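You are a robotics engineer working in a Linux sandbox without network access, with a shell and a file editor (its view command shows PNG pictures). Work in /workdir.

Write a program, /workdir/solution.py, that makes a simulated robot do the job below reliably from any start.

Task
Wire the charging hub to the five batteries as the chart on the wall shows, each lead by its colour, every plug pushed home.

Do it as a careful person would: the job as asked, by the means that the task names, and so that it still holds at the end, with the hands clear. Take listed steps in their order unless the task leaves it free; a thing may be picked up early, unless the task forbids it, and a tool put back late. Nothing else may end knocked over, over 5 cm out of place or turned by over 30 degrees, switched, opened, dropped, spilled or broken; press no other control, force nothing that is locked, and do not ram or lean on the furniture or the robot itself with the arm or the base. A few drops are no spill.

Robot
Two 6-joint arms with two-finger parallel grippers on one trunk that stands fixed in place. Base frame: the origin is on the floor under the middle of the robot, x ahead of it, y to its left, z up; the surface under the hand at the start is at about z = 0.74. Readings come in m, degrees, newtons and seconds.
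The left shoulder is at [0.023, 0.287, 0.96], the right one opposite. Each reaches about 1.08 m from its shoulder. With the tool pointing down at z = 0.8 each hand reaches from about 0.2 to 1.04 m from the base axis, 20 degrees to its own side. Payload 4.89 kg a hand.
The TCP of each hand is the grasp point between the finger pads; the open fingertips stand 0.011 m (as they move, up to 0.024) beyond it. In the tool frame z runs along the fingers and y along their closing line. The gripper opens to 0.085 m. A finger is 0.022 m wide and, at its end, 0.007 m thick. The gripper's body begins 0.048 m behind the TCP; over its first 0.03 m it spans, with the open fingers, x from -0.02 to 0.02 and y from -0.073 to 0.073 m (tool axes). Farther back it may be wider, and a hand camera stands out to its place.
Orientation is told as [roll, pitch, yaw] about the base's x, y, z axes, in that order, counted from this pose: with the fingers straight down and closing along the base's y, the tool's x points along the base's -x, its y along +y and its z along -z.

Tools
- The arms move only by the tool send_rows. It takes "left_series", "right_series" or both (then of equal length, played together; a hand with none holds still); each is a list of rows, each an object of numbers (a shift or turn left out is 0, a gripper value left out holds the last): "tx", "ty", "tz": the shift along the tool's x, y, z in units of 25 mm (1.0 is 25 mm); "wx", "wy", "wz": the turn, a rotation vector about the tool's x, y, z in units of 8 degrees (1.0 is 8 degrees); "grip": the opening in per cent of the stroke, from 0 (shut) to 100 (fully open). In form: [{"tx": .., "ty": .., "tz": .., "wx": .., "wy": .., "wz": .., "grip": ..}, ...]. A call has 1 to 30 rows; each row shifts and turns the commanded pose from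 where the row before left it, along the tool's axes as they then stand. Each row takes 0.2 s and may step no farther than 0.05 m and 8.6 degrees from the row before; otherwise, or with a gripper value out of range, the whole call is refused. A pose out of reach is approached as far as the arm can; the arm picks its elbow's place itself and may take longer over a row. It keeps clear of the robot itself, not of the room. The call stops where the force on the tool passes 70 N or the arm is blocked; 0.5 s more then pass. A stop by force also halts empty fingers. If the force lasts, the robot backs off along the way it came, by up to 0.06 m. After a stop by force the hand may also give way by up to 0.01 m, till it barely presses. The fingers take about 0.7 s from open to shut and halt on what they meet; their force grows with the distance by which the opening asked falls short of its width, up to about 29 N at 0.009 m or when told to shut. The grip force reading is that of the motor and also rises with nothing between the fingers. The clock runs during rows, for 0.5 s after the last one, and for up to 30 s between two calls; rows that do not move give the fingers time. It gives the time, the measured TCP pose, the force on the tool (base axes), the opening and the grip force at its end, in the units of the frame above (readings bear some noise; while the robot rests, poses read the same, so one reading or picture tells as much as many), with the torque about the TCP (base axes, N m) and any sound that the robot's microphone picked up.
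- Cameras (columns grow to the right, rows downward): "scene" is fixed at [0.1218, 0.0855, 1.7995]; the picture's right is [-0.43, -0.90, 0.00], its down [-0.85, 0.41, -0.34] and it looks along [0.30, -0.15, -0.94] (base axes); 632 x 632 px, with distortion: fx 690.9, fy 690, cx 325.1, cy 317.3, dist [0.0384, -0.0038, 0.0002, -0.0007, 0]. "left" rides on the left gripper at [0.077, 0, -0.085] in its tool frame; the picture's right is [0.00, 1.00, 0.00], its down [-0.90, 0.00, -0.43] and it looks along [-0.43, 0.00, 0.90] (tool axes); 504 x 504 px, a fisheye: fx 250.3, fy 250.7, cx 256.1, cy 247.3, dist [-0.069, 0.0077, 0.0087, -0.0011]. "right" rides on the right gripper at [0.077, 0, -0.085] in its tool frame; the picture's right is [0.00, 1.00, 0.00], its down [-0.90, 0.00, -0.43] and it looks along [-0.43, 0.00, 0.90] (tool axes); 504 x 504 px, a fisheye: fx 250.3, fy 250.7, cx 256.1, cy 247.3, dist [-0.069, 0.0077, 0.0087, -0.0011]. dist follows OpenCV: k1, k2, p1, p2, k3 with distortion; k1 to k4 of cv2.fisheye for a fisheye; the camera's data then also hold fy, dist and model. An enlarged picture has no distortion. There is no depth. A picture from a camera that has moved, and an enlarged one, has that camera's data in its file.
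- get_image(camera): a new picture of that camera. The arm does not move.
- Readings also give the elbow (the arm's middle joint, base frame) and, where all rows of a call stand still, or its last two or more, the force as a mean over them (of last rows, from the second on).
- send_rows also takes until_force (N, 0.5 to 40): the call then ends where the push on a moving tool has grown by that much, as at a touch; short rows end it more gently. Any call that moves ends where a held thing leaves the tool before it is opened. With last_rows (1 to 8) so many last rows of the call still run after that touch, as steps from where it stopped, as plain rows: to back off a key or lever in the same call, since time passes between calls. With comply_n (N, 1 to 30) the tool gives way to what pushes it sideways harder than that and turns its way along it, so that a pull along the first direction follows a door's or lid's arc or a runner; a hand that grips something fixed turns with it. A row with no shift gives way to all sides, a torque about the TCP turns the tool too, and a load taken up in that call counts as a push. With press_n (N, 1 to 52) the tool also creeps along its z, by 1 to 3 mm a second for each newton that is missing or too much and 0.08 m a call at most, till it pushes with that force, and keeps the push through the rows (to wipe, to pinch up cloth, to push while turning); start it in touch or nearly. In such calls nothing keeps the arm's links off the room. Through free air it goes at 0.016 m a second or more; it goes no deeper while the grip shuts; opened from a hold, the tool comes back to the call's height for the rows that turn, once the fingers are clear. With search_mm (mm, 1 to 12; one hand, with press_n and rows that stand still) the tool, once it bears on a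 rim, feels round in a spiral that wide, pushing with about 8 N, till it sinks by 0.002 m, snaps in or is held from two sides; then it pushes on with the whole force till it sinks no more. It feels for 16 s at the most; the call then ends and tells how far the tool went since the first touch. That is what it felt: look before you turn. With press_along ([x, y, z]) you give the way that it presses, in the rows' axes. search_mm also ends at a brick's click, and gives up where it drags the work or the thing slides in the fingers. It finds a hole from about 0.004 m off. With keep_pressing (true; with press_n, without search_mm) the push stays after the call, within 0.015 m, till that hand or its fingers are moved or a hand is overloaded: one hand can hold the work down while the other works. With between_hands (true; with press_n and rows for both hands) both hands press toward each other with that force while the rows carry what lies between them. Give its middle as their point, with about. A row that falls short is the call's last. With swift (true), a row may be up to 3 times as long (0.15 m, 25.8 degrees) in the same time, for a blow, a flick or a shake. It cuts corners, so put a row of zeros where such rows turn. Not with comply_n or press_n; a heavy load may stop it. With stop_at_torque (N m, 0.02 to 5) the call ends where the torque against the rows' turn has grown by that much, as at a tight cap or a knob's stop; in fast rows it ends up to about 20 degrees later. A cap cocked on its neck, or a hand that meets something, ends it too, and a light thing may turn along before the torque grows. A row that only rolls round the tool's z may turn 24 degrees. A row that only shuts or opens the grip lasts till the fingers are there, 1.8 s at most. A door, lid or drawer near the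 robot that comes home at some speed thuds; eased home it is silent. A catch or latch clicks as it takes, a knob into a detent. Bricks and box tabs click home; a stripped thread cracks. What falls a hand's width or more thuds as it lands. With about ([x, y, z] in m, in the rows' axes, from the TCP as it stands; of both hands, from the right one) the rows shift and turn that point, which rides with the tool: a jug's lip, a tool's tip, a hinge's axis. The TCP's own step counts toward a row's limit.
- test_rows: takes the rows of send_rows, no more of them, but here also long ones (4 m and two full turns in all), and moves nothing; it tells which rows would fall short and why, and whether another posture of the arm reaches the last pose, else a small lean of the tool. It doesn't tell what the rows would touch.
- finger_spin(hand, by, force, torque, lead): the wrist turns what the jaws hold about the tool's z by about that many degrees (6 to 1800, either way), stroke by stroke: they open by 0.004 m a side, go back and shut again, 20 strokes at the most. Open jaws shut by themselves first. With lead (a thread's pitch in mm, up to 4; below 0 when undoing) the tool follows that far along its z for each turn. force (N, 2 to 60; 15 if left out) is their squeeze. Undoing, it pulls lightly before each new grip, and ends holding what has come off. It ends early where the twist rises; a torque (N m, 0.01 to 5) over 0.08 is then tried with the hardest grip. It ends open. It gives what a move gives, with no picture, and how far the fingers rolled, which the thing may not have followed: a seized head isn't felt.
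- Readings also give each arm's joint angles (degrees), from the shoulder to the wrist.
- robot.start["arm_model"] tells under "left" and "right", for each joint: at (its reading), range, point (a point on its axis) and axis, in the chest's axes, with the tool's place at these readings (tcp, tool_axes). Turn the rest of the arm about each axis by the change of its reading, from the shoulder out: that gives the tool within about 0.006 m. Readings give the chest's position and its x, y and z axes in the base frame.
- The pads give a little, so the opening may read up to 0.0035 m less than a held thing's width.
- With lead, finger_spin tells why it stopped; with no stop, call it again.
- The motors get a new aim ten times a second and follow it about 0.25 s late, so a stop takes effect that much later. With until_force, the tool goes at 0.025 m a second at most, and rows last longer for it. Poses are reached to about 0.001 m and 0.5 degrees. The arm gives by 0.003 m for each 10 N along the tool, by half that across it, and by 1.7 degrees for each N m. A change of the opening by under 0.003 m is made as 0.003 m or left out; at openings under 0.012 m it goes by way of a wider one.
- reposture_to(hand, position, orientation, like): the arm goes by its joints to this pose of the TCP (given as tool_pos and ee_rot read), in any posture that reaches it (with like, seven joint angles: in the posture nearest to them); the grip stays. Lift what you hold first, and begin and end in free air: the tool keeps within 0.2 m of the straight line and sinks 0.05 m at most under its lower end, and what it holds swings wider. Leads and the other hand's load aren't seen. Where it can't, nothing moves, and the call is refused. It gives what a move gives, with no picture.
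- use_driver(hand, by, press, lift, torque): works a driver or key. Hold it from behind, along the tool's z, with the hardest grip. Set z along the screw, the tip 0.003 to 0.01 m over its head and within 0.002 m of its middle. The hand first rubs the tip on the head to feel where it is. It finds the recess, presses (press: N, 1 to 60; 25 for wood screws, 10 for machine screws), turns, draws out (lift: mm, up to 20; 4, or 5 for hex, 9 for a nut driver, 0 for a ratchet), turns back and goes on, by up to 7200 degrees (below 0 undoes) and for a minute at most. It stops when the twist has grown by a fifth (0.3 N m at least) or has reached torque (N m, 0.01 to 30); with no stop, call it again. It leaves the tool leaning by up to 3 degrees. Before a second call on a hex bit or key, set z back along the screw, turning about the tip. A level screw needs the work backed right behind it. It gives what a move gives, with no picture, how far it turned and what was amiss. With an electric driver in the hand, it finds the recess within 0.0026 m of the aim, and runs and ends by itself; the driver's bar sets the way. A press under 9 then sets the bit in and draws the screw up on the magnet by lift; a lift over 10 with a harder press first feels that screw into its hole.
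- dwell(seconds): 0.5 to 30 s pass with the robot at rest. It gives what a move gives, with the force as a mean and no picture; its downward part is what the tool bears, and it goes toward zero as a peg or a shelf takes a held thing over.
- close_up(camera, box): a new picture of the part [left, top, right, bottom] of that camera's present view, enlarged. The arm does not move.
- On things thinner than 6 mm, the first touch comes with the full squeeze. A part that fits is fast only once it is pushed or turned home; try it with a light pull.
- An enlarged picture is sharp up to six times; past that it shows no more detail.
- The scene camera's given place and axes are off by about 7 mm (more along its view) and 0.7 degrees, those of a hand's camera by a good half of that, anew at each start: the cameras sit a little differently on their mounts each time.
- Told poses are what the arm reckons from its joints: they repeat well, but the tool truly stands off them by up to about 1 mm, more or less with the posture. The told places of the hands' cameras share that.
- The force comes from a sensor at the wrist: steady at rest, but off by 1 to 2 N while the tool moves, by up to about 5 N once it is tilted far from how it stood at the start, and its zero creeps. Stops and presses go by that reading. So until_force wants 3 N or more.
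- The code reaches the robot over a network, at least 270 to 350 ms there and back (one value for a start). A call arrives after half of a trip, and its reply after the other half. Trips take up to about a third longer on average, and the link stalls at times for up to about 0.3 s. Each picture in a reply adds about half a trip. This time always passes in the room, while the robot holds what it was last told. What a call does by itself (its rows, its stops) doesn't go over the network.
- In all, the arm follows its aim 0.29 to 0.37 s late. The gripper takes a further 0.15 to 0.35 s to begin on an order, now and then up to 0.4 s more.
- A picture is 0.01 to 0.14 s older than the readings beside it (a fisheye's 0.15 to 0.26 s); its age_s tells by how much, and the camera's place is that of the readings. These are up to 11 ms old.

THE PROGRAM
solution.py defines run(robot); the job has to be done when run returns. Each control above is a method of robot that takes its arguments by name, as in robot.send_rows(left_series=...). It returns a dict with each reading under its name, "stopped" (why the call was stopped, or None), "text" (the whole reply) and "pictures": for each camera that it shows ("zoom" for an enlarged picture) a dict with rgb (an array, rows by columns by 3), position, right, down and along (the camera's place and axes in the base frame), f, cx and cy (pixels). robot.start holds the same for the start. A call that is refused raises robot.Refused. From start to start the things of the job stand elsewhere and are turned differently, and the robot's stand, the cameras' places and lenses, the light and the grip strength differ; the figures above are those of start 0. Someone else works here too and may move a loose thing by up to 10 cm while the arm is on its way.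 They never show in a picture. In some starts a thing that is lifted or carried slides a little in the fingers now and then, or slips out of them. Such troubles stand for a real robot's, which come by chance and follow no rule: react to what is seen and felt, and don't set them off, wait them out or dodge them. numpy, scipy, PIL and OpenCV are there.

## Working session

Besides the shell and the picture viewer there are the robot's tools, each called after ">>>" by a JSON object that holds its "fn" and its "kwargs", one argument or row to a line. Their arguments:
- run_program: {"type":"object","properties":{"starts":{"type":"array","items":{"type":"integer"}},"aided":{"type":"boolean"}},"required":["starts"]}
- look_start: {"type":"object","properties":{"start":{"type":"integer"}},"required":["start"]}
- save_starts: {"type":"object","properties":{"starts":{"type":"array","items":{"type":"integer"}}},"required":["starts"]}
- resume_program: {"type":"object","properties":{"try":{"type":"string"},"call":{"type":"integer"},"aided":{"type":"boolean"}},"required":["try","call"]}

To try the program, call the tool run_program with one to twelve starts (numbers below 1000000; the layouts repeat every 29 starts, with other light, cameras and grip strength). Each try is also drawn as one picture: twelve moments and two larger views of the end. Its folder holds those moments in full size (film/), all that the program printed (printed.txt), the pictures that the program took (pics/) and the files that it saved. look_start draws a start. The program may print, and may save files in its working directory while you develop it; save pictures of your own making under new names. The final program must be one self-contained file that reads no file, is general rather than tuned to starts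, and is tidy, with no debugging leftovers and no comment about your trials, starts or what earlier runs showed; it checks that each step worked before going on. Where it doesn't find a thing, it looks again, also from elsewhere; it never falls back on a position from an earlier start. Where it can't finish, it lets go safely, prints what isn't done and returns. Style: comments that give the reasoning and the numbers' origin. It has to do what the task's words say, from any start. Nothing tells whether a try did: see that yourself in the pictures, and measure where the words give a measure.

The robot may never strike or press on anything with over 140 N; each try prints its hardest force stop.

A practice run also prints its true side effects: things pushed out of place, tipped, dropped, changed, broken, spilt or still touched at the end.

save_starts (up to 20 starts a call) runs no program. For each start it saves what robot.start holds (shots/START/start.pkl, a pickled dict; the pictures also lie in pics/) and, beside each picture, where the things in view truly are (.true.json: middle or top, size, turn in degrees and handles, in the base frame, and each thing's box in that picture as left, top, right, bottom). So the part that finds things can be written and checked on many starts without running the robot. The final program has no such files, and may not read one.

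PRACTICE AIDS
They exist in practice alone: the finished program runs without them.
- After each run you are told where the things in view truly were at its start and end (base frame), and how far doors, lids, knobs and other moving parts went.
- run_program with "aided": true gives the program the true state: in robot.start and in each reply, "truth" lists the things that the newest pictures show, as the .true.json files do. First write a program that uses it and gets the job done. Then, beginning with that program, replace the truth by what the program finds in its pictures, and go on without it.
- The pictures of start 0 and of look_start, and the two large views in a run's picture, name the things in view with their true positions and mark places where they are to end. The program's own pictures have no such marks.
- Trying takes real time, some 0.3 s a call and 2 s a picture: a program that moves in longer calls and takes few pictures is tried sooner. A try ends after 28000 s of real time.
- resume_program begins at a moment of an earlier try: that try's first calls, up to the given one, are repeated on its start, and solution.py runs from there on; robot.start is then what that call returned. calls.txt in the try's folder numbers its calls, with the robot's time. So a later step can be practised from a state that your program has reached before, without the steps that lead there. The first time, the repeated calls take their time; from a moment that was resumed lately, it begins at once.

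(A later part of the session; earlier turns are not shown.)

```bash
cd /workdir; ls; ls dev; wc -l dev/src/*.py; cat dev/src/p4_job.py | sed -n 1,470p
```

```text
__pycache__
dev
montage.py
pics
runs
shots
solution.py
start0
v
brief.sh
build.sh
cover.py
dbg.py
dbg0.py
e1.py
e10.py
e11.py
e12.py
e2.py
e3.py
e4.py
e5.py
e6.py
e7.py
e8.py
e9.py
exp1.py
exphead.py
explib.py
f.sh
mkresume.sh
mont.py
off.py
order.py
pushes.py
resume.py
resume_tpl.py
shapes.py
short.sh
src
src_011
src_013
src_023
src_030
src_032
src_034
stations.pkl
sub.py
t1.py
t2.py
tops.py
  364 dev/src/p1_base.py
  136 dev/src/p2_station.py
  332 dev/src/p3_plugs.py
  858 dev/src/p4_job.py
 1690 total
# --- The job -----------------------------------------------------------------
# A way to take hold of something: with which arm, where, and how far open.
Hold = namedtuple("Hold", "arm pose opening")


def standing_on(level, point, angles, opening):
    """The pose whose z runs through the point, with a fingertip on the level."""
    pose = Pose(point, angles)
    corners = pose.point([(i * PAD_HALF_WIDTH, j * (opening / 2 + PAD_THICKNESS), FINGERTIP)
                          for i in (-1, 1) for j in (-1, 1)])
    return pose.shifted((level - corners[:, 2].min()) / pose.axes[2, 2] * pose.axes[:, 2])


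def holding(held, front, heading, roll=0.0):
    """The pose that lays a held plug (given at ORIGIN) level, its front at a place."""
    turn = turned(heading, roll) @ held.axes.T
    return Pose(front - turn @ held.front, angles_of(turn))


def gripped(plug, arm):
    """The plug, given at ORIGIN, once the fingers have shut on it.

    The pads centre it and turn it square to them.  But its edges stick on them,
    so they roll it only part of the way, and not at all if they stay too far apart.
    """
    yaw, tilt, _ = arm.pose.angles
    stuck = plug.on_its_side or arm.opening > plug.kind.width + 0.0015
    axes = turned(yaw, 0, plug.pitch) @ turned(0, plug.roll if stuck else (plug.roll + tilt) / 2)
    held = replace(plug, front=plug.middle + BODY_LENGTH / 2 * axes[:, 0], axes=axes)
    held = held.carried(arm.pose, ORIGIN)
    return replace(held, front=held.front * (1, 0, 1))


def covering(course, places):
    """From 0 to 1, how surely a lead on that course is in the fingers' way at each place."""
    gaps = np.linalg.norm(course[:, :2] - places[..., None, :2], axis=-1).min(-1)
    return np.interp(gaps, (0.02, 0.05), (1, 0))


def other_end(key):
    return key[0], SMALL if key[1] is WIDE else WIDE


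class Job:
    def __init__(self, robot):
        self.robot = robot
        self.arms = {kind: Arm(robot, kind.hand) for kind in KINDS}
        self.bench = BENCH_GUESS
        self.ports = {}             # kind: its five ports
        self.middle = None          # half way between the two middle ports
        self.chart = {}             # (colour, kind): port number
        self.plugged = set()        # the (colour, kind) that sit in their ports
        self.short = {}             # those of them that were seen not to be home, as Plug
        self.tries = Counter()      # steps spent on each plug
        self.moves = Counter()      # those of them that were to free it
        self.misses = Counter()     # failures to grip it since it was last moved
        self.top = None             # the latest TopView of the bench
        self.loose = []             # the plugs that it shows lying there

    # Getting to know the place

    def find_ports(self):
        """Find both rows of ports and calibrate each hand's camera on its row."""
        # Sights are (distance, yaw, slant, tilt).  Turns about all three axes tell a
        # shifted camera from shifted ports, two distances tell it from a turned one.
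        first_sights = [(0.22, 0, 47, 0), (0.22, 0, 38, 0), (0.22, 0, 30, 0)]
        sights = [(0.20, 35, 45, 0), (0.17, 0, 30, 0), (0.20, -35, 45, 0), (0.20, 0, 38, -22),
                  (0.27, 0, 42, 0), (0.20, 0, 38, 22), (0.18, 0, 42, 0), (0.19, -35, 33, 0),
                  (0.19, 35, 33, 0), (0.26, 0, 30, 0), (0.19, 0, 30, 22), (0.19, 0, 30, -22)]
        for x, y in ((None, None), (0.50, 0.15), (0.60, 0.25), (0.45, 0.30)):
            if x:
                move_together({arm: [arm.command.at_height(1.0), Pose((x, arm.side * y, 1.05))]
                               for arm in self.arms.values()}, STROKE)
            rough = {kind: spot_station(arm.look(), kind)
                     for kind, arm in self.arms.items() if kind not in self.ports}
            middles = {kind: find_port_row(views[0], kind, rough[kind])
                       for kind, views in self.view_rows(rough, first_sights, 1).items()}
            for kind, views in self.view_rows(middles, sights, 6).items():
                result = adjust_ports(views, kind, middles[kind])
                if result:
                    self.ports[kind], self.arms[kind].mount_error = result
            if len(self.ports) == len(KINDS):
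                self.middle = np.mean([ports[2] for ports in self.ports.values()], axis=0)
                self.bench = self.middle[2] - PORT_HEIGHT
                return
        raise GiveUp("the ports of hub and batteries were not found")

    def view_rows(self, middles, sights, count):
        """Pictures of each row from the first few sights that its arm has room for.

        A single one is a first search and shows all, several are enlarged.
        """
        poses, views = {}, {}
        for kind, middle in middles.items():
            candidates = [] if middle is None else [looking_at(middle, *sight) for sight in sights]
            poses[kind] = [pose for pose in candidates if self.arms[kind].has_room(pose)][:count]
        for number in range(max(map(len, poses.values()), default=0)):
            arms = {kind: self.arms[kind] for kind in poses if number < len(poses[kind])}
            move_together({arm: [poses[kind][number]] for kind, arm in arms.items()}, STROKE)
            for kind, arm in arms.items():
                view = arm.look() if count == 1 else arm.zoom(middles[kind], 2 * kind.pitch + 0.01)
                views.setdefault(kind, []).append(view)
        return views

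    def learn_colours(self):
        """Take the bench's colour as each camera sees it."""
        self.withdraw()
        for kind, arm in self.arms.items():
            patch = self.ports[kind][2] - 0.12 * X - PORT_HEIGHT * Z
            tint = chroma(arm.look().rectify(patch, -Y, -X, (0.4, 0.2), 0.004))
            arm.bench_chroma = np.median(tint.real) + 1j * np.median(tint.imag)

    def find_chart(self):
        """Read the chart, which hangs on the wall behind the ports."""
        arm = self.arm_at(self.middle)
        for aside, up, distance in ((0, 0.2, 0.38), (0, 0.25, 0.46),
                                    (-0.1, 0.2, 0.38), (0.1, 0.2, 0.38)):
            centre = self.middle + (WALL_DISTANCE, aside, up)
            pose = looking_at(centre, distance, 0, 45)
            self.make_room(arm, pose)
            arm.move(pose, opening=STROKE)
            self.chart = read_chart(arm.zoom(centre, 0.24), centre)
            if self.chart:
                return
        raise GiveUp("the chart could not be read")

    def arm_at(self, point):
        return self.arms[WIDE if point[1] > 0 else SMALL]

    def seated(self, key):
        """A plug as it sits when it is home."""
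        row = self.ports[key[1]]
        return Plug(*key, row[self.chart[key]], turned(heading_of(row[0] - row[-1]) - 90))

    def anchor(self, key):
        """Where a plug's cord is fixed, if its other end is plugged in or in the other hand."""
        other = other_end(key)
        if other in self.plugged:
            return self.seated(other).tail
        both_hold = all(arm.holds(BODY_THICKNESS) for arm in self.arms.values())
        return self.arms[other[1]].pose.position if both_hold else None

    def course(self, colour):
        """Points along a lead as it will lie once it is wired.

        From the two plugs its springy cord runs in about half an ellipse, whose
        arc is 2 (a^1.5 + b^1.5)^(2/3); 15 mm go into the drop to the bench.
        """
        ends = [self.seated((colour, kind)) for kind in KINDS]
        half = (ends[0].tail - ends[1].tail) / 2
        depth = (((CORD_LENGTH - 0.015) / 2) ** 1.5 - np.linalg.norm(half) ** 1.5) ** (2 / 3)
        phase = np.linspace(0, np.pi, 60)[:, None]
        arc = ends[1].tail + half * (1 + np.cos(phase)) - depth * np.sin(phase) * X
        return np.vstack([arc, *(end.middle for end in ends)])

    # Looking at the leads

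    def survey(self, **lookout):
        """The plugs that lie loose on the bench; also notes which sit in their ports."""
        self.withdraw(**lookout)
        level = self.bench + 0.006      # between the tops of cords and of plugs
        x, y, _ = self.middle
        self.top = TopView([arm.look() for arm in self.arms.values()], (x - 0.11, y, level),
                           (1.26, 0.4), 0.0015, bare=(x - BENCH_DEPTH + 0.008, x - 0.015))
        in_port = {}
        for key in self.chart:
            body = [self.top.shows_at(self.seated(key).ahead(-back)) for back in (0.008, 0.016, 0.024)]
            shows = np.median(self.top.sample(self.top.strength[key[0]], body)) > 0.5
            if shows != (key in self.plugged):
                self.check_port(key)    # a tug on its cord may have pulled it out
            if key in self.plugged:
                in_port[key] = body[1]
        self.loose = []
        for colour in COLOURS:
            wanted = [kind for kind in KINDS if (colour, kind) not in self.plugged]
            plugs = [plug for plug in (self.top.plugs(colour) if wanted else [])
                     if all(np.linalg.norm(plug.middle - place) > 0.02
                            for key, place in in_port.items() if key[0] == colour)][:len(wanted)]
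            if len(plugs) == len(wanted):
                plugs.sort(key=lambda plug: (plug.kind is SMALL, -plug.front[1]))
                plugs = [replace(plug, kind=kind) for plug, kind in zip(plugs, wanted)]
            self.loose += plugs
        return [plug for plug in self.loose if self.tries[plug.key] < MAX_TRIES]

    def hidden_plugs(self):
        """Stand-ins for plugs that don't show, placed where their cords are lost."""
        plugs = []
        for key in self.chart.keys() - self.plugged:
            if other_end(key) in self.plugged and self.tries[key] < MAX_TRIES:
                for place in self.top.trace_cord(self.seated(other_end(key)))[-1:]:
                    axes = turned(place.heading + 180)
                    front = place.point + (BODY_LENGTH + SLEEVE_LENGTH) * axes[:, 0]
                    plugs.append(Plug(*key, front, axes))
        return plugs

    def loose_plugs(self):
        """The plugs still to be worked on; if none shows, look from higher up as well."""
        if len(self.plugged) == len(self.chart):
            return []
        return self.survey() or self.survey(back=0.02, out=0.02, height=0.32) or self.hidden_plugs()

    def examine(self, arm, plug):
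        """The plug as an enlarged picture shows it, with that picture from above."""
        view = arm.zoom(plug.middle, 0.045)
        top = TopView([view], np.append(plug.middle[:2], self.bench + 0.006), (0.12, 0.12), 0.001)
        rough = min(top.plugs(plug.colour), default=None,
                    key=lambda seen: np.linalg.norm(seen.front - plug.front))
        kinds = [kind for kind in KINDS if (plug.colour, kind) not in self.plugged]
        return rough and fit_loose_plug(view, rough, kinds, self.bench), top

    def check_port(self, key):
        """The plug as it sits in its port, or None.

        The guess is a plug that has stopped before its snap, 3 mm short; from
        there its reflection in the hub's face doesn't mislead the fit.
        """
        guess = self.seated(key).moved(-0.0035 * X)
        view = self.arms[key[1]].zoom(guess.middle, 0.035)
        plug, share = Outline(view, guess).fit(guess, IN_PORT)
        if share < 0.35:
            self.plugged.discard(key)
            return None
        self.plugged.add(key)
        return plug

    def inspect(self):
        """Look closely at all ports; true if every plug is there and home."""
        self.withdraw()
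        move_together({arm: [looking_at(self.ports[kind][2], 0.2, 0, 28)]
                       for kind, arm in self.arms.items()}, STROKE)
        self.short = {plug.key: plug for plug in map(self.check_port, self.chart)
                      if plug and (self.seated(plug.key).front - plug.front)[0] > 0.0012}
        return len(self.plugged) == len(self.chart) and not self.short

    # Planning

    def clearance(self, pose, opening):
        """How far the hand stays from wall, hub, batteries and plugs in their ports."""
        # Boxes are: x from, x to, middle y, half length, height.
        boxes = [(self.middle[0] + WALL_DISTANCE, np.inf, 0.0, np.inf, np.inf)]
        for kind, ports in self.ports.items():
            length, depth, height = kind.box
            x, y, _ = ports[2]
            boxes.append((x, x + depth, y, length / 2, height))
            if kind is SMALL:       # the batteries stand in a low tray
                boxes.append((x - 0.005, x + depth, y, length / 2 + 0.012, 0.012))
        for key in self.plugged:
            x, y, _ = self.seated(key).front
            boxes += [(x - BODY_LENGTH - 0.001, x, y, key[1].width / 2, PORT_HEIGHT + 0.0045),
                      (x - BODY_LENGTH - SLEEVE_LENGTH, x, y, 0.003, PORT_HEIGHT + 0.003)]
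        x, y, z = (pose.point(gripper_points(opening)) - self.bench * Z).T
        return min(np.max([near - x, x - far, abs(y - middle) - half, z - top], axis=0).min()
                   for near, far, middle, half, top in boxes)

    def holds_at(self, arm, point, yaws, slants, opening, height=0.0):
        """The holds round a point, at these yaws and (tilt, lean), that have room."""
        for tilt, lean in slants:
            for yaw in yaws:
                # A leaning pad grips with its low corner, so that must come to the point.
                place = point + 0.0002 * lean * turned(yaw)[:, 0]
                pose = standing_on(self.bench + height, place, (yaw, tilt, lean), opening)
                if arm.has_room(pose) and self.clearance(pose, opening) > 0.0025:
                    yield Hold(arm, pose, opening)

    def grips(self, plug, top=None):
        """The holds that are fit for plugging in, the best first.

        Tilting the hand clears hub and batteries, tilting or leaning it keeps
        the wrist off the shoulder.  But a tilt lifts one finger: past max_tilt,
        or with the other one standing on a cord, it squeezes the plug out.  Only
        the full tilt lifts that finger over a cord on its own side.
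        """
        blocked, cord_at_left, cord_at_right = top.crowding(plug) if top else (False,) * 3
        if blocked or plug.on_its_side:
            return []
        slants, tilt = [(0, 0)], plug.kind.max_tilt
        if cord_at_left != cord_at_right:
            slants += [(tilt if cord_at_left else -tilt, 0)]
        elif not cord_at_left:
            slants += [(share * tilt, 0) for share in (0.55, -0.55, 1, -1)]
            slants += [(tilt, lean) for lean in (14, 27) for tilt in (0, 8, -8)]
        yaws, sign = [plug.heading], np.sign(plug.heading)
        if abs(plug.heading) > 120:
            # The last joint ends near half a turn: go round the other way, or stay
            # 10 degrees short, which the play between the fingers allows.
            yaws += [plug.heading - sign * less for less in (360, 10, 350)]
        return list(self.holds_at(self.arms[plug.kind], plug.ahead(-GRIP_PLACE), yaws, slants,
                                  plug.kind.width + 2 * GRIP_PLAY))

    def pinches(self, plug, top=None):
        """Rough holds that will do to move a plug, those clear of other leads first.

        Askew and leaning far, the hand finds room nearly everywhere.  The
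        fingertips stay 2 mm up, since they grow by that much as they shut.
        """
        top, holds = top or self.top, []
        foreign = top.foreign(plug.colour)
        obstacles = foreign + 10 * top.thick(foreign)       # fingers can't stand on a plug
        slants = [(0, lean) for lean in (0, 20, -20, 30, -30, -40, -50)]
        # More skew would catch it by two corners; 16 mm along, the pads still have 10 mm of it.
        for skew, along in ((0, 0), (0, -0.009), (0, 0.009), (25, 0), (-25, 0), (0, -0.016), (0, 0.016)):
            yaw, point = (plug.heading + skew + 180) % 360 - 180, plug.middle + along * plug.axes[:, 0]
            opening = plug.kind.width + 2 * GRIP_PLAY + 0.0005 * abs(skew)
            clutter = top.cut_out(obstacles, top.shows_at(point), yaw,
                                  (2 * PAD_HALF_WIDTH, opening + 2 * PAD_THICKNESS)).mean()
            if clutter < 0.15 and abs(yaw) < 160:       # one cord covers about 0.1
                holds += [(round(25 * clutter), hold) for hold in self.holds_at(
                    self.arm_at(point), point, [yaw], slants, opening, 0.002)]
        return [hold for _, hold in sorted(holds, key=lambda item: item[0])]

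    def presses(self, plug, top=None):
        """Holds with the fingertips on top of a plug that lies near the ports.

        Turned this way the hand is narrow enough to come within 20.5 mm of them.
        """
        distance = self.distance_to_face(plug.middle)
        if distance > NEAR_FACE or plug.on_its_side:
            return []
        points = [plug.middle + along * plug.axes[:, 0] + min(0.004, distance - 0.0205) * X
                  for along in (0.0, -0.008, 0.008)]
        return [hold for point in points for hold in self.holds_at(
            self.arm_at(point), point, [0], [(0, 0)], 0.006, BODY_THICKNESS)]

    def distance_to_face(self, point):
        """From a point to the nearer of hub and batteries, if it lies before one."""
        return min([ports[2][0] - point[0] for kind, ports in self.ports.items()
                    if abs(point[1] - ports[2][1]) < kind.box[0] / 2 + 0.035], default=1.0)

    def harm(self, first, then):
        """How much harder it makes the work to wire one lead before another.

        Each is given as its loose plugs.  The weights only rank the reasons.
        """
        other, course = then[0].colour, self.course(first[0].colour)
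        # A later lead has to come up round the earlier ones.  So those go first that have
        # little slack or are half done, unless they make no headway.
        harm = (6 * max(0.0, np.ptp(self.course(other)[:, 1]) - np.ptp(course[:, 1]))
                + 4 * any((other, kind) in self.plugged for kind in KINDS)
                + max(0, *(self.tries[plug.key] - MAX_TRIES // 3 for plug in first)))
        for plug in then:
            # It may get buried, which is worst near the ports.
            near = self.distance_to_face(plug.middle) < NEAR_FACE + 0.015
            harm += (8 if near else 4) * covering(course, plug.ahead(-GRIP_PLACE))
            # Its cord may have to go round the other's plug, and near the ports it levers that out.
            port, own = (self.seated((colour, plug.kind)).front for colour in (first[0].colour, other))
            side = self.arms[plug.kind].side
            wraps = side * own[1] < side * port[1] < side * plug.middle[1]
            harm += (1 + wraps) * np.interp((port - plug.middle)[0], (0.04, 0.14), (1.5, 0))
        for plug in first:      # the other lead may lie on top, or where the fingers must go
            blocked, *cords = self.top.crowding(plug, other)
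            harm += (np.interp(self.top.covers(plug).get(other, 1.0), (0.05, 0.15), (2, 0))
                     + 3 * blocked + 0.7 * any(cords))
        return harm

    def next_lead(self, loose):
        """The loose plugs of the lead that begins the least harmful order of leads."""
        leads = {plug.colour: [end for end in loose if end.colour == plug.colour] for plug in loose}
        harms = {(a, b): self.harm(leads[a], leads[b]) for a, b in permutations(leads, 2)}
        best = min(permutations(leads), key=lambda order: sum(map(harms.get, combinations(order, 2))))
        return leads[best[0]]

    def drawbacks(self, plug, places):
        """How bad each of these places on the bench would be for the plug."""
        foreign, pixel = self.top.foreign(plug.colour), self.top.resolution
        clutter = cv2.GaussianBlur(foreign, (0, 0), 0.014 / pixel)
        to_plugs = pixel * cv2.distanceTransform(
            (self.top.thick(foreign) == 0).astype(np.uint8), cv2.DIST_L2, 5)
        clutter += 8 * (0.04 - to_plugs).clip(0)        # leave room for the fingers
        arm = self.arms[plug.kind]
        upright, tilted = (np.array([arm.has_room(Pose(place + ahead * X)) for place in places])
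                           for ahead in (-0.015, 0.02))
        to_face = np.array([self.distance_to_face(place) for place in places])
        to_edge = places[:, 0] - self.middle[0] + BENCH_DEPTH
        to_come = {colour for colour, _ in self.chart.keys() - self.plugged} - {plug.colour}
        covers = sum(covering(self.course(colour), places) for colour in to_come)
        return (4 * self.top.sample(clutter, places) + 0.3 * covers
                + 0.1 * ~upright + 2 * ~(upright | tilted)
                + 30 * (NEAR_FACE + 0.02 - to_face).clip(0) + 30 * (0.05 - to_edge).clip(0))

    def free_places(self, plug):
        """Places on the bench where the plug would be easy to grip, the best first.

        A cord that is fixed at its other end twists as it loops, and so rolls
        the plug over; drawn nearly straight, it turns the plug back.
        """
        x, y = np.meshgrid(self.middle[0] - np.arange(0.085, 0.21, 0.015),
                           self.middle[1] + np.arange(-0.42, 0.42, 0.015))
        level = np.full(x.size, self.bench + BODY_THICKNESS / 2)
        places = np.column_stack([x.ravel(), y.ravel(), level])
        costs = self.drawbacks(plug, places) + np.linalg.norm(places - plug.middle, axis=1)
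        for end in self.loose:
            if end.key == other_end(plug.key):      # it would be dragged along, under other leads
                costs += 5 * (np.linalg.norm(places - end.tail, axis=1) - CORD_LENGTH - 0.02).clip(0)
        anchor = self.anchor(plug.key)
        if anchor is not None:
            span = np.linalg.norm(places - anchor, axis=1) / CORD_LENGTH
            costs += (3.0 if abs(plug.roll) > 12 else 0.7) * (0.86 - span).clip(0)
            costs[span > 0.92] = np.inf
        return places[np.argsort(costs)][:np.isfinite(costs).sum()]

    # Moving

    def raised(self, pose):
        return pose.at_height(max(pose.position[2], self.bench + TRAVEL_HEIGHT))

    def hover(self, pose):
        """Above a pose, where the fingers don't hide what lies at it from the camera."""
        yaw, _, lean = pose.angles
        return self.raised(pose.shifted(0.0018 * max(-lean, 0) * turned(yaw)[:, 0]))

    def withdraw(self, back=0.07, out=0.12, height=0.23):
        """Lift both hands clear, to where each sees its half of the bench."""
        paths = {}
        for kind, arm in self.arms.items():
            x, y, _ = self.ports[kind][2]
            lookout = Pose((x - back, y + arm.side * out, self.bench + height))
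            if arm.command.gap(lookout) > 0.01:
                paths[arm] = [self.raised(arm.command), lookout]
        if paths:
            move_together(paths)

    def make_room(self, arm, pose):
        """Send the other hand outward if this one is to come too near it."""
        other = next(other for other in self.arms.values() if other is not arm)
        lack = HANDS_APART - other.side * (other.command.position[1] - pose.position[1])
        if lack > 0.02:
            other.shift(lack * other.side * Y)

    def go_over(self, arm, pose, opening):
        """Take an empty hand to travel height over a pose, if it can go down there."""
        self.make_room(arm, pose)
        path = self.raised(arm.command), self.hover(pose)
        return arm.can_reach(*path, self.raised(pose), pose) and arm.move(*path, opening=opening)

    def approach(self, plug, find_holds):
        """Bring a hand over a plug: (hold, plug and bench as seen from there), or None.

        The hand goes down only on a plug that it has just seen from above, for
        the survey is coarse and someone may have moved the plug since.
        """
        arm, top = None, None
        for _ in range(4):
            for hold in find_holds(plug, top)[:10]:
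                if hold.arm is arm and arm.command.gap(self.hover(hold.pose)) < 0.03:
                    if arm.can_reach(self.raised(hold.pose), hold.pose):
                        if abs(arm.opening - hold.opening) > 0.002:
                            arm.open(hold.opening)
                        return hold, plug, top
                    continue
                if arm not in (None, hold.arm):
                    self.withdraw()
                if self.go_over(*hold):
                    arm = hold.arm
                    break
            else:
                return None
            plug, top = self.examine(arm, plug)
            if plug is None:
                return None
        return None

    def touch_down(self, arm, pose, beyond=0.004):
        """Go down to a pose by feel; gives how far above it the fingers met something."""
        down = pose.axes[:, 2]
        if not arm.move(self.raised(pose), pose.shifted(-0.03 * down), pose.shifted(-0.016 * down)):
            return np.inf
        arm.move(pose.shifted(beyond * down), step=0.0018, until_force=TOUCH)
        return arm.pose.position[2] - pose.position[2]

    @staticmethod
```

```bash
cd /workdir; sed -n 470,900p dev/src/p4_job.py
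```

```text
    @staticmethod
    def seize(arm, plug):
        """Shut the fingers on a plug, unless something else has got between them.

        They first go only to the plug's width, where a cord beside it is felt.
        The full squeeze would crush that cord and shoot the plug out.
        """
        width = plug.width_between(arm.pose.angles[1])
        if arm.open(width) and arm.opening < width + 0.001:
            arm.close()

    def let_go(self, arm, opening):
        """Open no wider than that, so as not to touch a neighbour, and leave upward."""
        arm.open(opening)
        clear = arm.command.shifted(-0.02 * arm.command.axes[:, 2])
        arm.move(clear, self.raised(clear))

    def way_up(self, arm, plug):
        """The path that lifts a gripped plug to travel height.

        Backing off slackens the cord and draws the blade from under other leads.
        """
        clear, way = arm.command.shifted(-0.02 * arm.command.axes[:, 2]), turned(plug.heading)[:, 0]
        for back in (0.05, 0.015):
            low, far = (clear.shifted(-distance * way) for distance in (0.015, back))
            if all(self.clearance(pose, arm.opening) > 0.002 and arm.has_room(pose) for pose in (low, far)):
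                return low, self.raised(far)
        return clear, self.raised(clear)

    def carry(self, arm, held, goal):
        """Take a held plug over the top to a pose; true if the hand got there."""
        self.make_room(arm, goal)
        start, over = self.raised(arm.command), self.raised(goal)
        if not arm.can_reach(start, over, goal):
            return False
        anchor = self.anchor(held.key)
        if anchor is None or np.linalg.norm(goal.position - anchor) < 0.7 * CORD_LENGTH:
            return arm.move(start, over, goal, goal)
        # Little slack is left: go the last 0.1 m by feel, in case the cord is caught.
        way = start.position - over.position
        near = over.shifted(min(0.1, np.linalg.norm(way)) * unit(way))
        return arm.move(start, near) and arm.move(over, goal, goal, until_force=12)

    # Handling loose plugs

    def take(self, plug):
        """Grip a plug where it lies, fit for plugging in; gives it as it was seen, or None."""
        found = self.approach(plug, self.grips)
        self.misses[plug.key] += 1 if found else 2      # without a hold a second try is no use
        if not found:
            return None
        (arm, pose, opening), plug, top = found
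        height, upright = self.touch_down(arm, pose), not pose.angles[1:].any()
        if height < 0.002 and not (upright and any(top.crowding(plug))):
            self.seize(arm, plug)
        if height < 0.0055 and upright and not arm.shut:
            # Upright fingers can pass over a cord and take the plug by its upper half.
            arm.move(pose.shifted(max(height, 2 * CORD_RADIUS + 0.0005) * Z), opening=opening)
            self.seize(arm, plug)
        if arm.holds(plug.kind.width):
            self.misses[plug.key] = 0
            return plug
        self.let_go(arm, opening)
        return None

    def pick_up(self, plugs):
        """Lift one or both ends of a lead: (arm, plug as held at ORIGIN, as it lay) for each.

        With an end in each hand, neither gets dragged or twisted over while the
        other is plugged in.  The hands carry them in step, to keep the cord slack.
        """
        taken = {}
        for plug in plugs:
            seen = self.take(plug)
            if not seen:
                for arm in taken:
                    self.let_go(arm, arm.opening + 2 * GRIP_PLAY)
                return []
            taken[self.arms[seen.kind]] = seen
        grips = [(arm, gripped(plug, arm), plug) for arm, plug in taken.items()]
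        paths = {arm: self.way_up(arm, plug) for arm, plug in taken.items()}
        if len(grips) == 2:
            place = self.seated(plugs[0].key).tail
            for arm, held, _ in grips:
                paths[arm] += self.raised(holding(held, place, 0.0)),
                place = place - arm.side * HANDS_APART * Y
        if not move_together(paths):
            # Go on with one plug at most, so that the hands can't pull against each other.
            grips.sort(key=lambda grip: not grip[0].holds(BODY_THICKNESS))
            for arm, held, _ in grips[1:]:
                self.let_go(arm, held.kind.width + 2 * GRIP_PLAY)
            del grips[1:]
        return grips

    def layings(self, arm, held, plug):
        """Poses that lay a held plug on a free place, pointing away from its other end."""
        anchor = self.anchor(plug.key)
        for place in self.free_places(plug):
            heading = plug.heading if anchor is None else heading_of(place - anchor)
            heading = np.clip(heading, -120, 120)       # well within the last joint's range
            front = place + BODY_LENGTH / 2 * turned(heading)[:, 0]
            poses = [holding(held, front, heading, held.roll + tilt) for tilt in (0, 12, -12)]
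            yield from islice((pose for pose in poses if arm.has_room(pose)
                               and self.clearance(pose, 0.03) > 0.004), 1)

    def put_down(self, arm, held, plug):
        """Lay a held plug on a free place, or else back where it lay."""
        back = holding(held, plug.front, plug.heading, held.roll)
        for pose in (*islice(self.layings(arm, held, plug), 8), back):
            if not arm.holds(2 * CORD_RADIUS) or self.carry(arm, held, pose.shifted(0.018 * Z)):
                break
        if arm.holds(2 * CORD_RADIUS):
            arm.move(arm.command.at_height(self.bench + FINGERTIP - 0.004),
                     step=0.0018, until_force=TOUCH)
        opening = max(arm.opening, held.kind.width) + 2 * GRIP_PLAY
        if held.on_its_side and arm.holds(BODY_THICKNESS):
            self.tip_over(arm, opening, side=(-1) ** self.moves[plug.key])
        self.let_go(arm, opening)

    def tip_over(self, arm, opening, side):
        """Lay a plug flat that stands on its side between the fingers.

        A fingertip sweeps across, just higher than a flat plug.  The cord's twist
        may turn the plug back, so a second try should go to the other side.
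        """
        arm.open(opening)
        start = standing_on(self.bench + BODY_THICKNESS + 0.0012, arm.command.position,
                            arm.command.angles, opening)
        end = start.shifted(side * 0.026 * turned(start.angles[0])[:, 1])
        if self.clearance(end, opening) > 0.002:
            arm.move(start, end, step=0.004)

    def move_aside(self, plug):
        """Pinch a plug anyhow and lay it on a free place."""
        found = self.approach(plug, self.pinches)
        if not found:
            return False
        (arm, pose, opening), plug, _ = found
        if self.touch_down(arm, pose, beyond=0.0) < 0.003:
            self.seize(arm, plug)
        if not arm.holds(BODY_THICKNESS):
            self.let_go(arm, opening)
            return False
        held = gripped(plug, arm)
        arm.move(*self.way_up(arm, plug))
        self.put_down(arm, held, plug)
        return True

    def drag_out(self, plug):
        """Draw a plug that lies too near the ports outward under the fingertips.

        They grip its top only a little better than the bench grips its underside.
        So they go slowly, and stop before they can have slipped to within 5 mm of
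        its edge, where they would roll it over.
        """
        found = self.approach(plug, self.presses)
        if found:
            (arm, pose, _), plug, _ = found
            if -0.0025 < self.touch_down(arm, pose) < 0.006:
                spare = (pose.position - plug.middle)[0] + PAD_HALF_WIDTH + plug.kind.width / 2 - 0.005
                arm.shift(-0.002 * Z)       # about 7 N
                arm.shift(-np.clip(2 * spare, 0.01, 0.029) * X, step=0.001, until_force=12)
            arm.move(self.raised(arm.command))
        return bool(found)

    def tows(self, plug):
        """Short pulls on a plug's cord that bring it to a better place, the best first.

        Each is a hold on the cord and where to take it.  The fingers cross no
        other lead, for the cord would hook it and might pull it from its port.
        """
        foreign, anchor = self.top.foreign(plug.colour), self.anchor(plug.key)
        tows, places = [], []
        for cord in self.top.trace_cord(plug)[1:60:2]:
            if not cord.shows or self.top.cut_out(foreign, cord.point, cord.heading, (0.028, 0.032)).any():
                continue
            arm = self.arm_at(cord.point)
            yaw = (cord.heading + 100) % 180 - 100      # a cord can be gripped either way round
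            hold = next(self.holds_at(arm, cord.point, [yaw], [(0, 0), (6, 0), (-6, 0)], 0.014), None)
            for turn, length in product((0, 30, -30, 60, -60), (0.03, 0.06, 0.1)) if hold else []:
                way = -length * turned(cord.heading + turn)[:, 0]
                end = standing_on(self.bench + 0.004, cord.point + way, (yaw + turn, 0, 0), hold.opening)
                # The cord draws straight, and then the plug trails behind the fingers.
                rest = cord.point + way - plug.middle
                pull = np.linalg.norm(rest) - cord.length - BODY_LENGTH / 2 - SLEEVE_LENGTH
                taut = anchor is not None and (
                    np.linalg.norm(cord.point + way - anchor) > 0.85 * (CORD_LENGTH - cord.length))
                crosses = self.top.cut_out(foreign, cord.point + way / 2, cord.heading + turn,
                                           (length, 0.012)).any()
                if (pull > 0.015 and not taut and not crosses and arm.has_room(end)
                        and self.clearance(end, hold.opening) > 0.005):
                    tows.append((hold, end, cord.length))
                    places.append(plug.middle + pull * unit(rest))
        after = self.drawbacks(plug, np.array(places)) if tows else []
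        # Far from the fingers the plug follows less surely.
        ranked = sorted(zip(after, tows), key=lambda item: item[0] + 2 * item[1][2])
        return [tow[:2] for _, tow in ranked]

    def tow(self, plug):
        """Pull a plug some way by its cord."""
        for (arm, pose, opening), end in self.tows(plug)[:8]:
            self.make_room(arm, end)
            path = pose.shifted(0.005 * Z), end
            if arm.can_reach(self.raised(pose), *path) and self.go_over(arm, pose, opening):
                if self.touch_down(arm, self.onto_cord(arm, pose, plug.colour)) < 0.002:
                    arm.close()
                    if arm.opening < 2 * CORD_RADIUS + 0.001 and arm.move(path[0]):
                        arm.move(end, until_force=6)        # in case the cord is caught
                self.let_go(arm, opening)
                return True
        return False

    def onto_cord(self, arm, pose, colour):
        """The pose, shifted sideways to where a look from above shows the cord."""
        point = np.append(pose.point(FINGERTIP * Z)[:2], self.bench + CORD_RADIUS)
        top = TopView([arm.zoom(point, 0.04)], point, (0.08, 0.08), 0.001)
        across = top.cut_out(top.strength[colour], point, pose.angles[0], (0.016, 0.04)).mean(1)
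        score, (right, _) = best_match(cv2.blur(across[None], (3, 1)))
        shifted = pose.shifted(-right * top.resolution * turned(pose.angles[0])[:, 1])
        return shifted if score > 0.3 and self.clearance(shifted, arm.opening) > 0.002 else pose

    # Plugging in

    def plug_in(self, arm, held):
        """Push a held plug home in its port and let go; false if it stays in the hand."""
        kind, seated = held.kind, self.seated(held.key)
        port, (ahead, left, _) = seated.front, seated.axes.T

        def pose_at(tip):
            return holding(held, tip - kind.blade * ahead, seated.heading)

        def tip_miss():
            return held.carried(ORIGIN, arm.pose).tip - port

        def fits():
            return (held and arm.holds(kind.width)
                    and self.clearance(pose_at(port + kind.blade * ahead), kind.width) > 0.0005)

        # From here the camera sees plug and port in one picture, so that its own
        # errors drop out.  A leaning hand must hold the plug lower for that.
        look_from = pose_at(port - 0.012 * ahead - 0.00015 * abs(held.pitch) * Z)
        if not (arm.holds(kind.width) and self.clearance(look_from, kind.width) > 0.002
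                and self.carry(arm, held, look_from)):
            return False
        held, view = self.measure_hold(arm, held, HELD)
        seen_port = find_port(view, kind, port, 0.004, margin=0.001)
        port = port if seen_port is None else (port + seen_port) / 2
        # A port takes a blade that is about 1 mm off, so these aims cover twice that.
        for number, (aside, up) in enumerate(((0, 0), (0, 0), (0, -1.4), (0, 1.4), (1, 0), (-1, 0))):
            if number:
                # Touching the face above the port tells the camera how far away the plug is.
                arm.move(pose_at(port - 0.006 * ahead + 0.005 * Z))
                arm.shift(0.014 * ahead, step=0.0012, until_force=TOUCH)
                held, _ = self.measure_hold(arm, held, SLID,
                                            lambda plug: (plug.tip - port) @ ahead / 0.0004)
                arm.shift(-0.005 * ahead)
            if not fits():
                return False
            aim = 0.001 * (aside * left + up * Z)
            arm.move(pose_at(port + aim - 0.006 * ahead))
            arm.shift(aim - 0.003 * ahead - tip_miss())     # the arm misses by up to 1 mm
            if self.push_home(arm, kind, ahead, lambda: tip_miss() @ ahead):
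                self.let_go(arm, kind.width + 2 * GRIP_PLAY)
                self.plugged.add(held.key)
                return True
        return False

    @staticmethod
    def measure_hold(arm, held, spread, contact=None):
        """How the plug sits in the fingers now, for it may have slid; and the picture."""
        guess = held.carried(ORIGIN, arm.pose)
        view = arm.zoom(guess.ahead(-0.012), 0.032)
        seen, share = Outline(view, guess).fit(guess, spread, contact)
        return seen.carried(arm.pose, ORIGIN) if share > 0.4 else None, view

    @staticmethod
    def push_home(arm, kind, ahead, depth):
        """Push the plug in; true if it is fast, else it is drawn out again.

        Only if a light push gets the blade into the port follows a firm one,
        just over the 30 N that a plug may need.  A plug that snaps is home; if
        none is heard, it must be deep enough and stand a light pull.
        """
        arm.shift((kind.blade + 0.006 - depth()) * ahead, step=0.0012, until_force=12)
        if depth() > 0.001 and not arm.heard_snap:
            arm.shift(0.018 * ahead, step=0.0012, until_force=31)
        snapped = arm.heard_snap
        arm.relax()
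        if snapped:
            return True
        deep = depth() > kind.blade - 0.0015
        pull = {"step": 0.0015, "until_force": 6} if deep else {}
        return not arm.shift(-(depth() + 0.006) * ahead, **pull) and deep and arm.holds(kind.width)

    def plug_in_again(self, plug):
        """Take a plug out that sits short in its port, and push it in anew."""
        self.tries[plug.key] += 1
        arm, opening = self.arms[plug.kind], plug.kind.width + 2 * GRIP_PLAY
        pose = standing_on(plug.middle[2] - BODY_THICKNESS / 2, plug.ahead(-GRIP_PLACE),
                           (plug.heading, 0, 0), opening)
        self.withdraw()
        if not self.go_over(arm, pose, opening):
            return
        if self.touch_down(arm, pose, beyond=0.0) < 0.003:
            self.seize(arm, plug)
        if not arm.holds(plug.kind.width):
            self.let_go(arm, opening)
            return
        held = gripped(plug, arm)
        arm.shift(-0.015 * plug.axes[:, 0], step=0.003)
        self.plugged.discard(plug.key)
        del self.short[plug.key]
        if not self.plug_in(arm, held):
            self.put_down(arm, held, plug.moved((-0.07, 0, BODY_THICKNESS / 2 - PORT_HEIGHT)))

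    # The whole

    def free(self, plug):
        """Make a plug easier to take; false if there is no way."""
        self.moves[plug.key] += 1
        ways = self.move_aside, self.drag_out, self.tow
        if not any(way(plug) for way in (ways if self.moves[plug.key] % 4 else ways[::-1])):
            return False
        self.misses[plug.key] = 0
        return True

    def work_on(self, loose):
        """One step: wire the next lead, or free a plug of it or one that it would bury."""
        plugs = self.next_lead(loose)
        course = self.course(plugs[0].colour)
        for plug in loose:
            buried = plug not in plugs and covering(course, plug.ahead(-GRIP_PLACE)) > 0.6
            if buried and self.moves[plug.key] < 3 and self.free(plug):
                return
        self.tries.update(plug.key for plug in plugs)
        if any(self.misses[plug.key] >= 2 and self.free(plug) for plug in plugs):
            return
        # The end that is less sure to be gripped comes first.  If it can't be freed,
        # plugging in the other may draw it out.
        plugs = [plug for plug in plugs if self.misses[plug.key] < 2] or plugs
        plugs.sort(key=lambda plug: (bool(self.grips(plug, self.top)), not any(self.top.crowding(plug))))
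        if sum(self.arms[plug.kind].side * plug.middle[1] for plug in plugs) < HANDS_APART + 0.1:
            del plugs[1:]
        failed = []
        for arm, held, plug in self.pick_up(plugs):
            if not self.plug_in(arm, held):
                arm.move(self.raised(arm.command))
                failed.append((arm, held, plug))
        for grip in failed:
            self.put_down(*grip)

    def wire(self):
        self.find_ports()
        self.learn_colours()
        self.find_chart()
        for _ in range(len(self.chart) * MAX_TRIES):
            loose = self.loose_plugs()
            if loose:
                self.work_on(loose)
                continue
            believed = set(self.plugged)
            if self.inspect():
                return
            short = [plug for key, plug in self.short.items() if self.tries[key] < MAX_TRIES]
            if short:
                self.plug_in_again(short[0])
            elif believed <= self.plugged:
                break
        raise GiveUp("some plugs could not be found, gripped or pushed home")

    def stand_clear(self):
        """End with open hands, well above everything."""
        for arm in self.arms.values():
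            if arm.shut:
                self.let_go(arm, arm.opening + 2 * GRIP_PLAY)
        if self.middle is not None:
            self.withdraw()


def run(robot):
    job = Job(robot)
    try:
        job.wire()
    except (GiveUp, robot.Refused) as reason:
        print(f"Stopped early: {reason}.")
        for colour, kind in ((colour, kind) for colour in COLOURS for kind in KINDS):
            if (colour, kind) not in job.plugged - job.short.keys():
                print(f"Not done: the {colour} lead's {kind.name} plug is not home in its port.")
    job.stand_clear()
```

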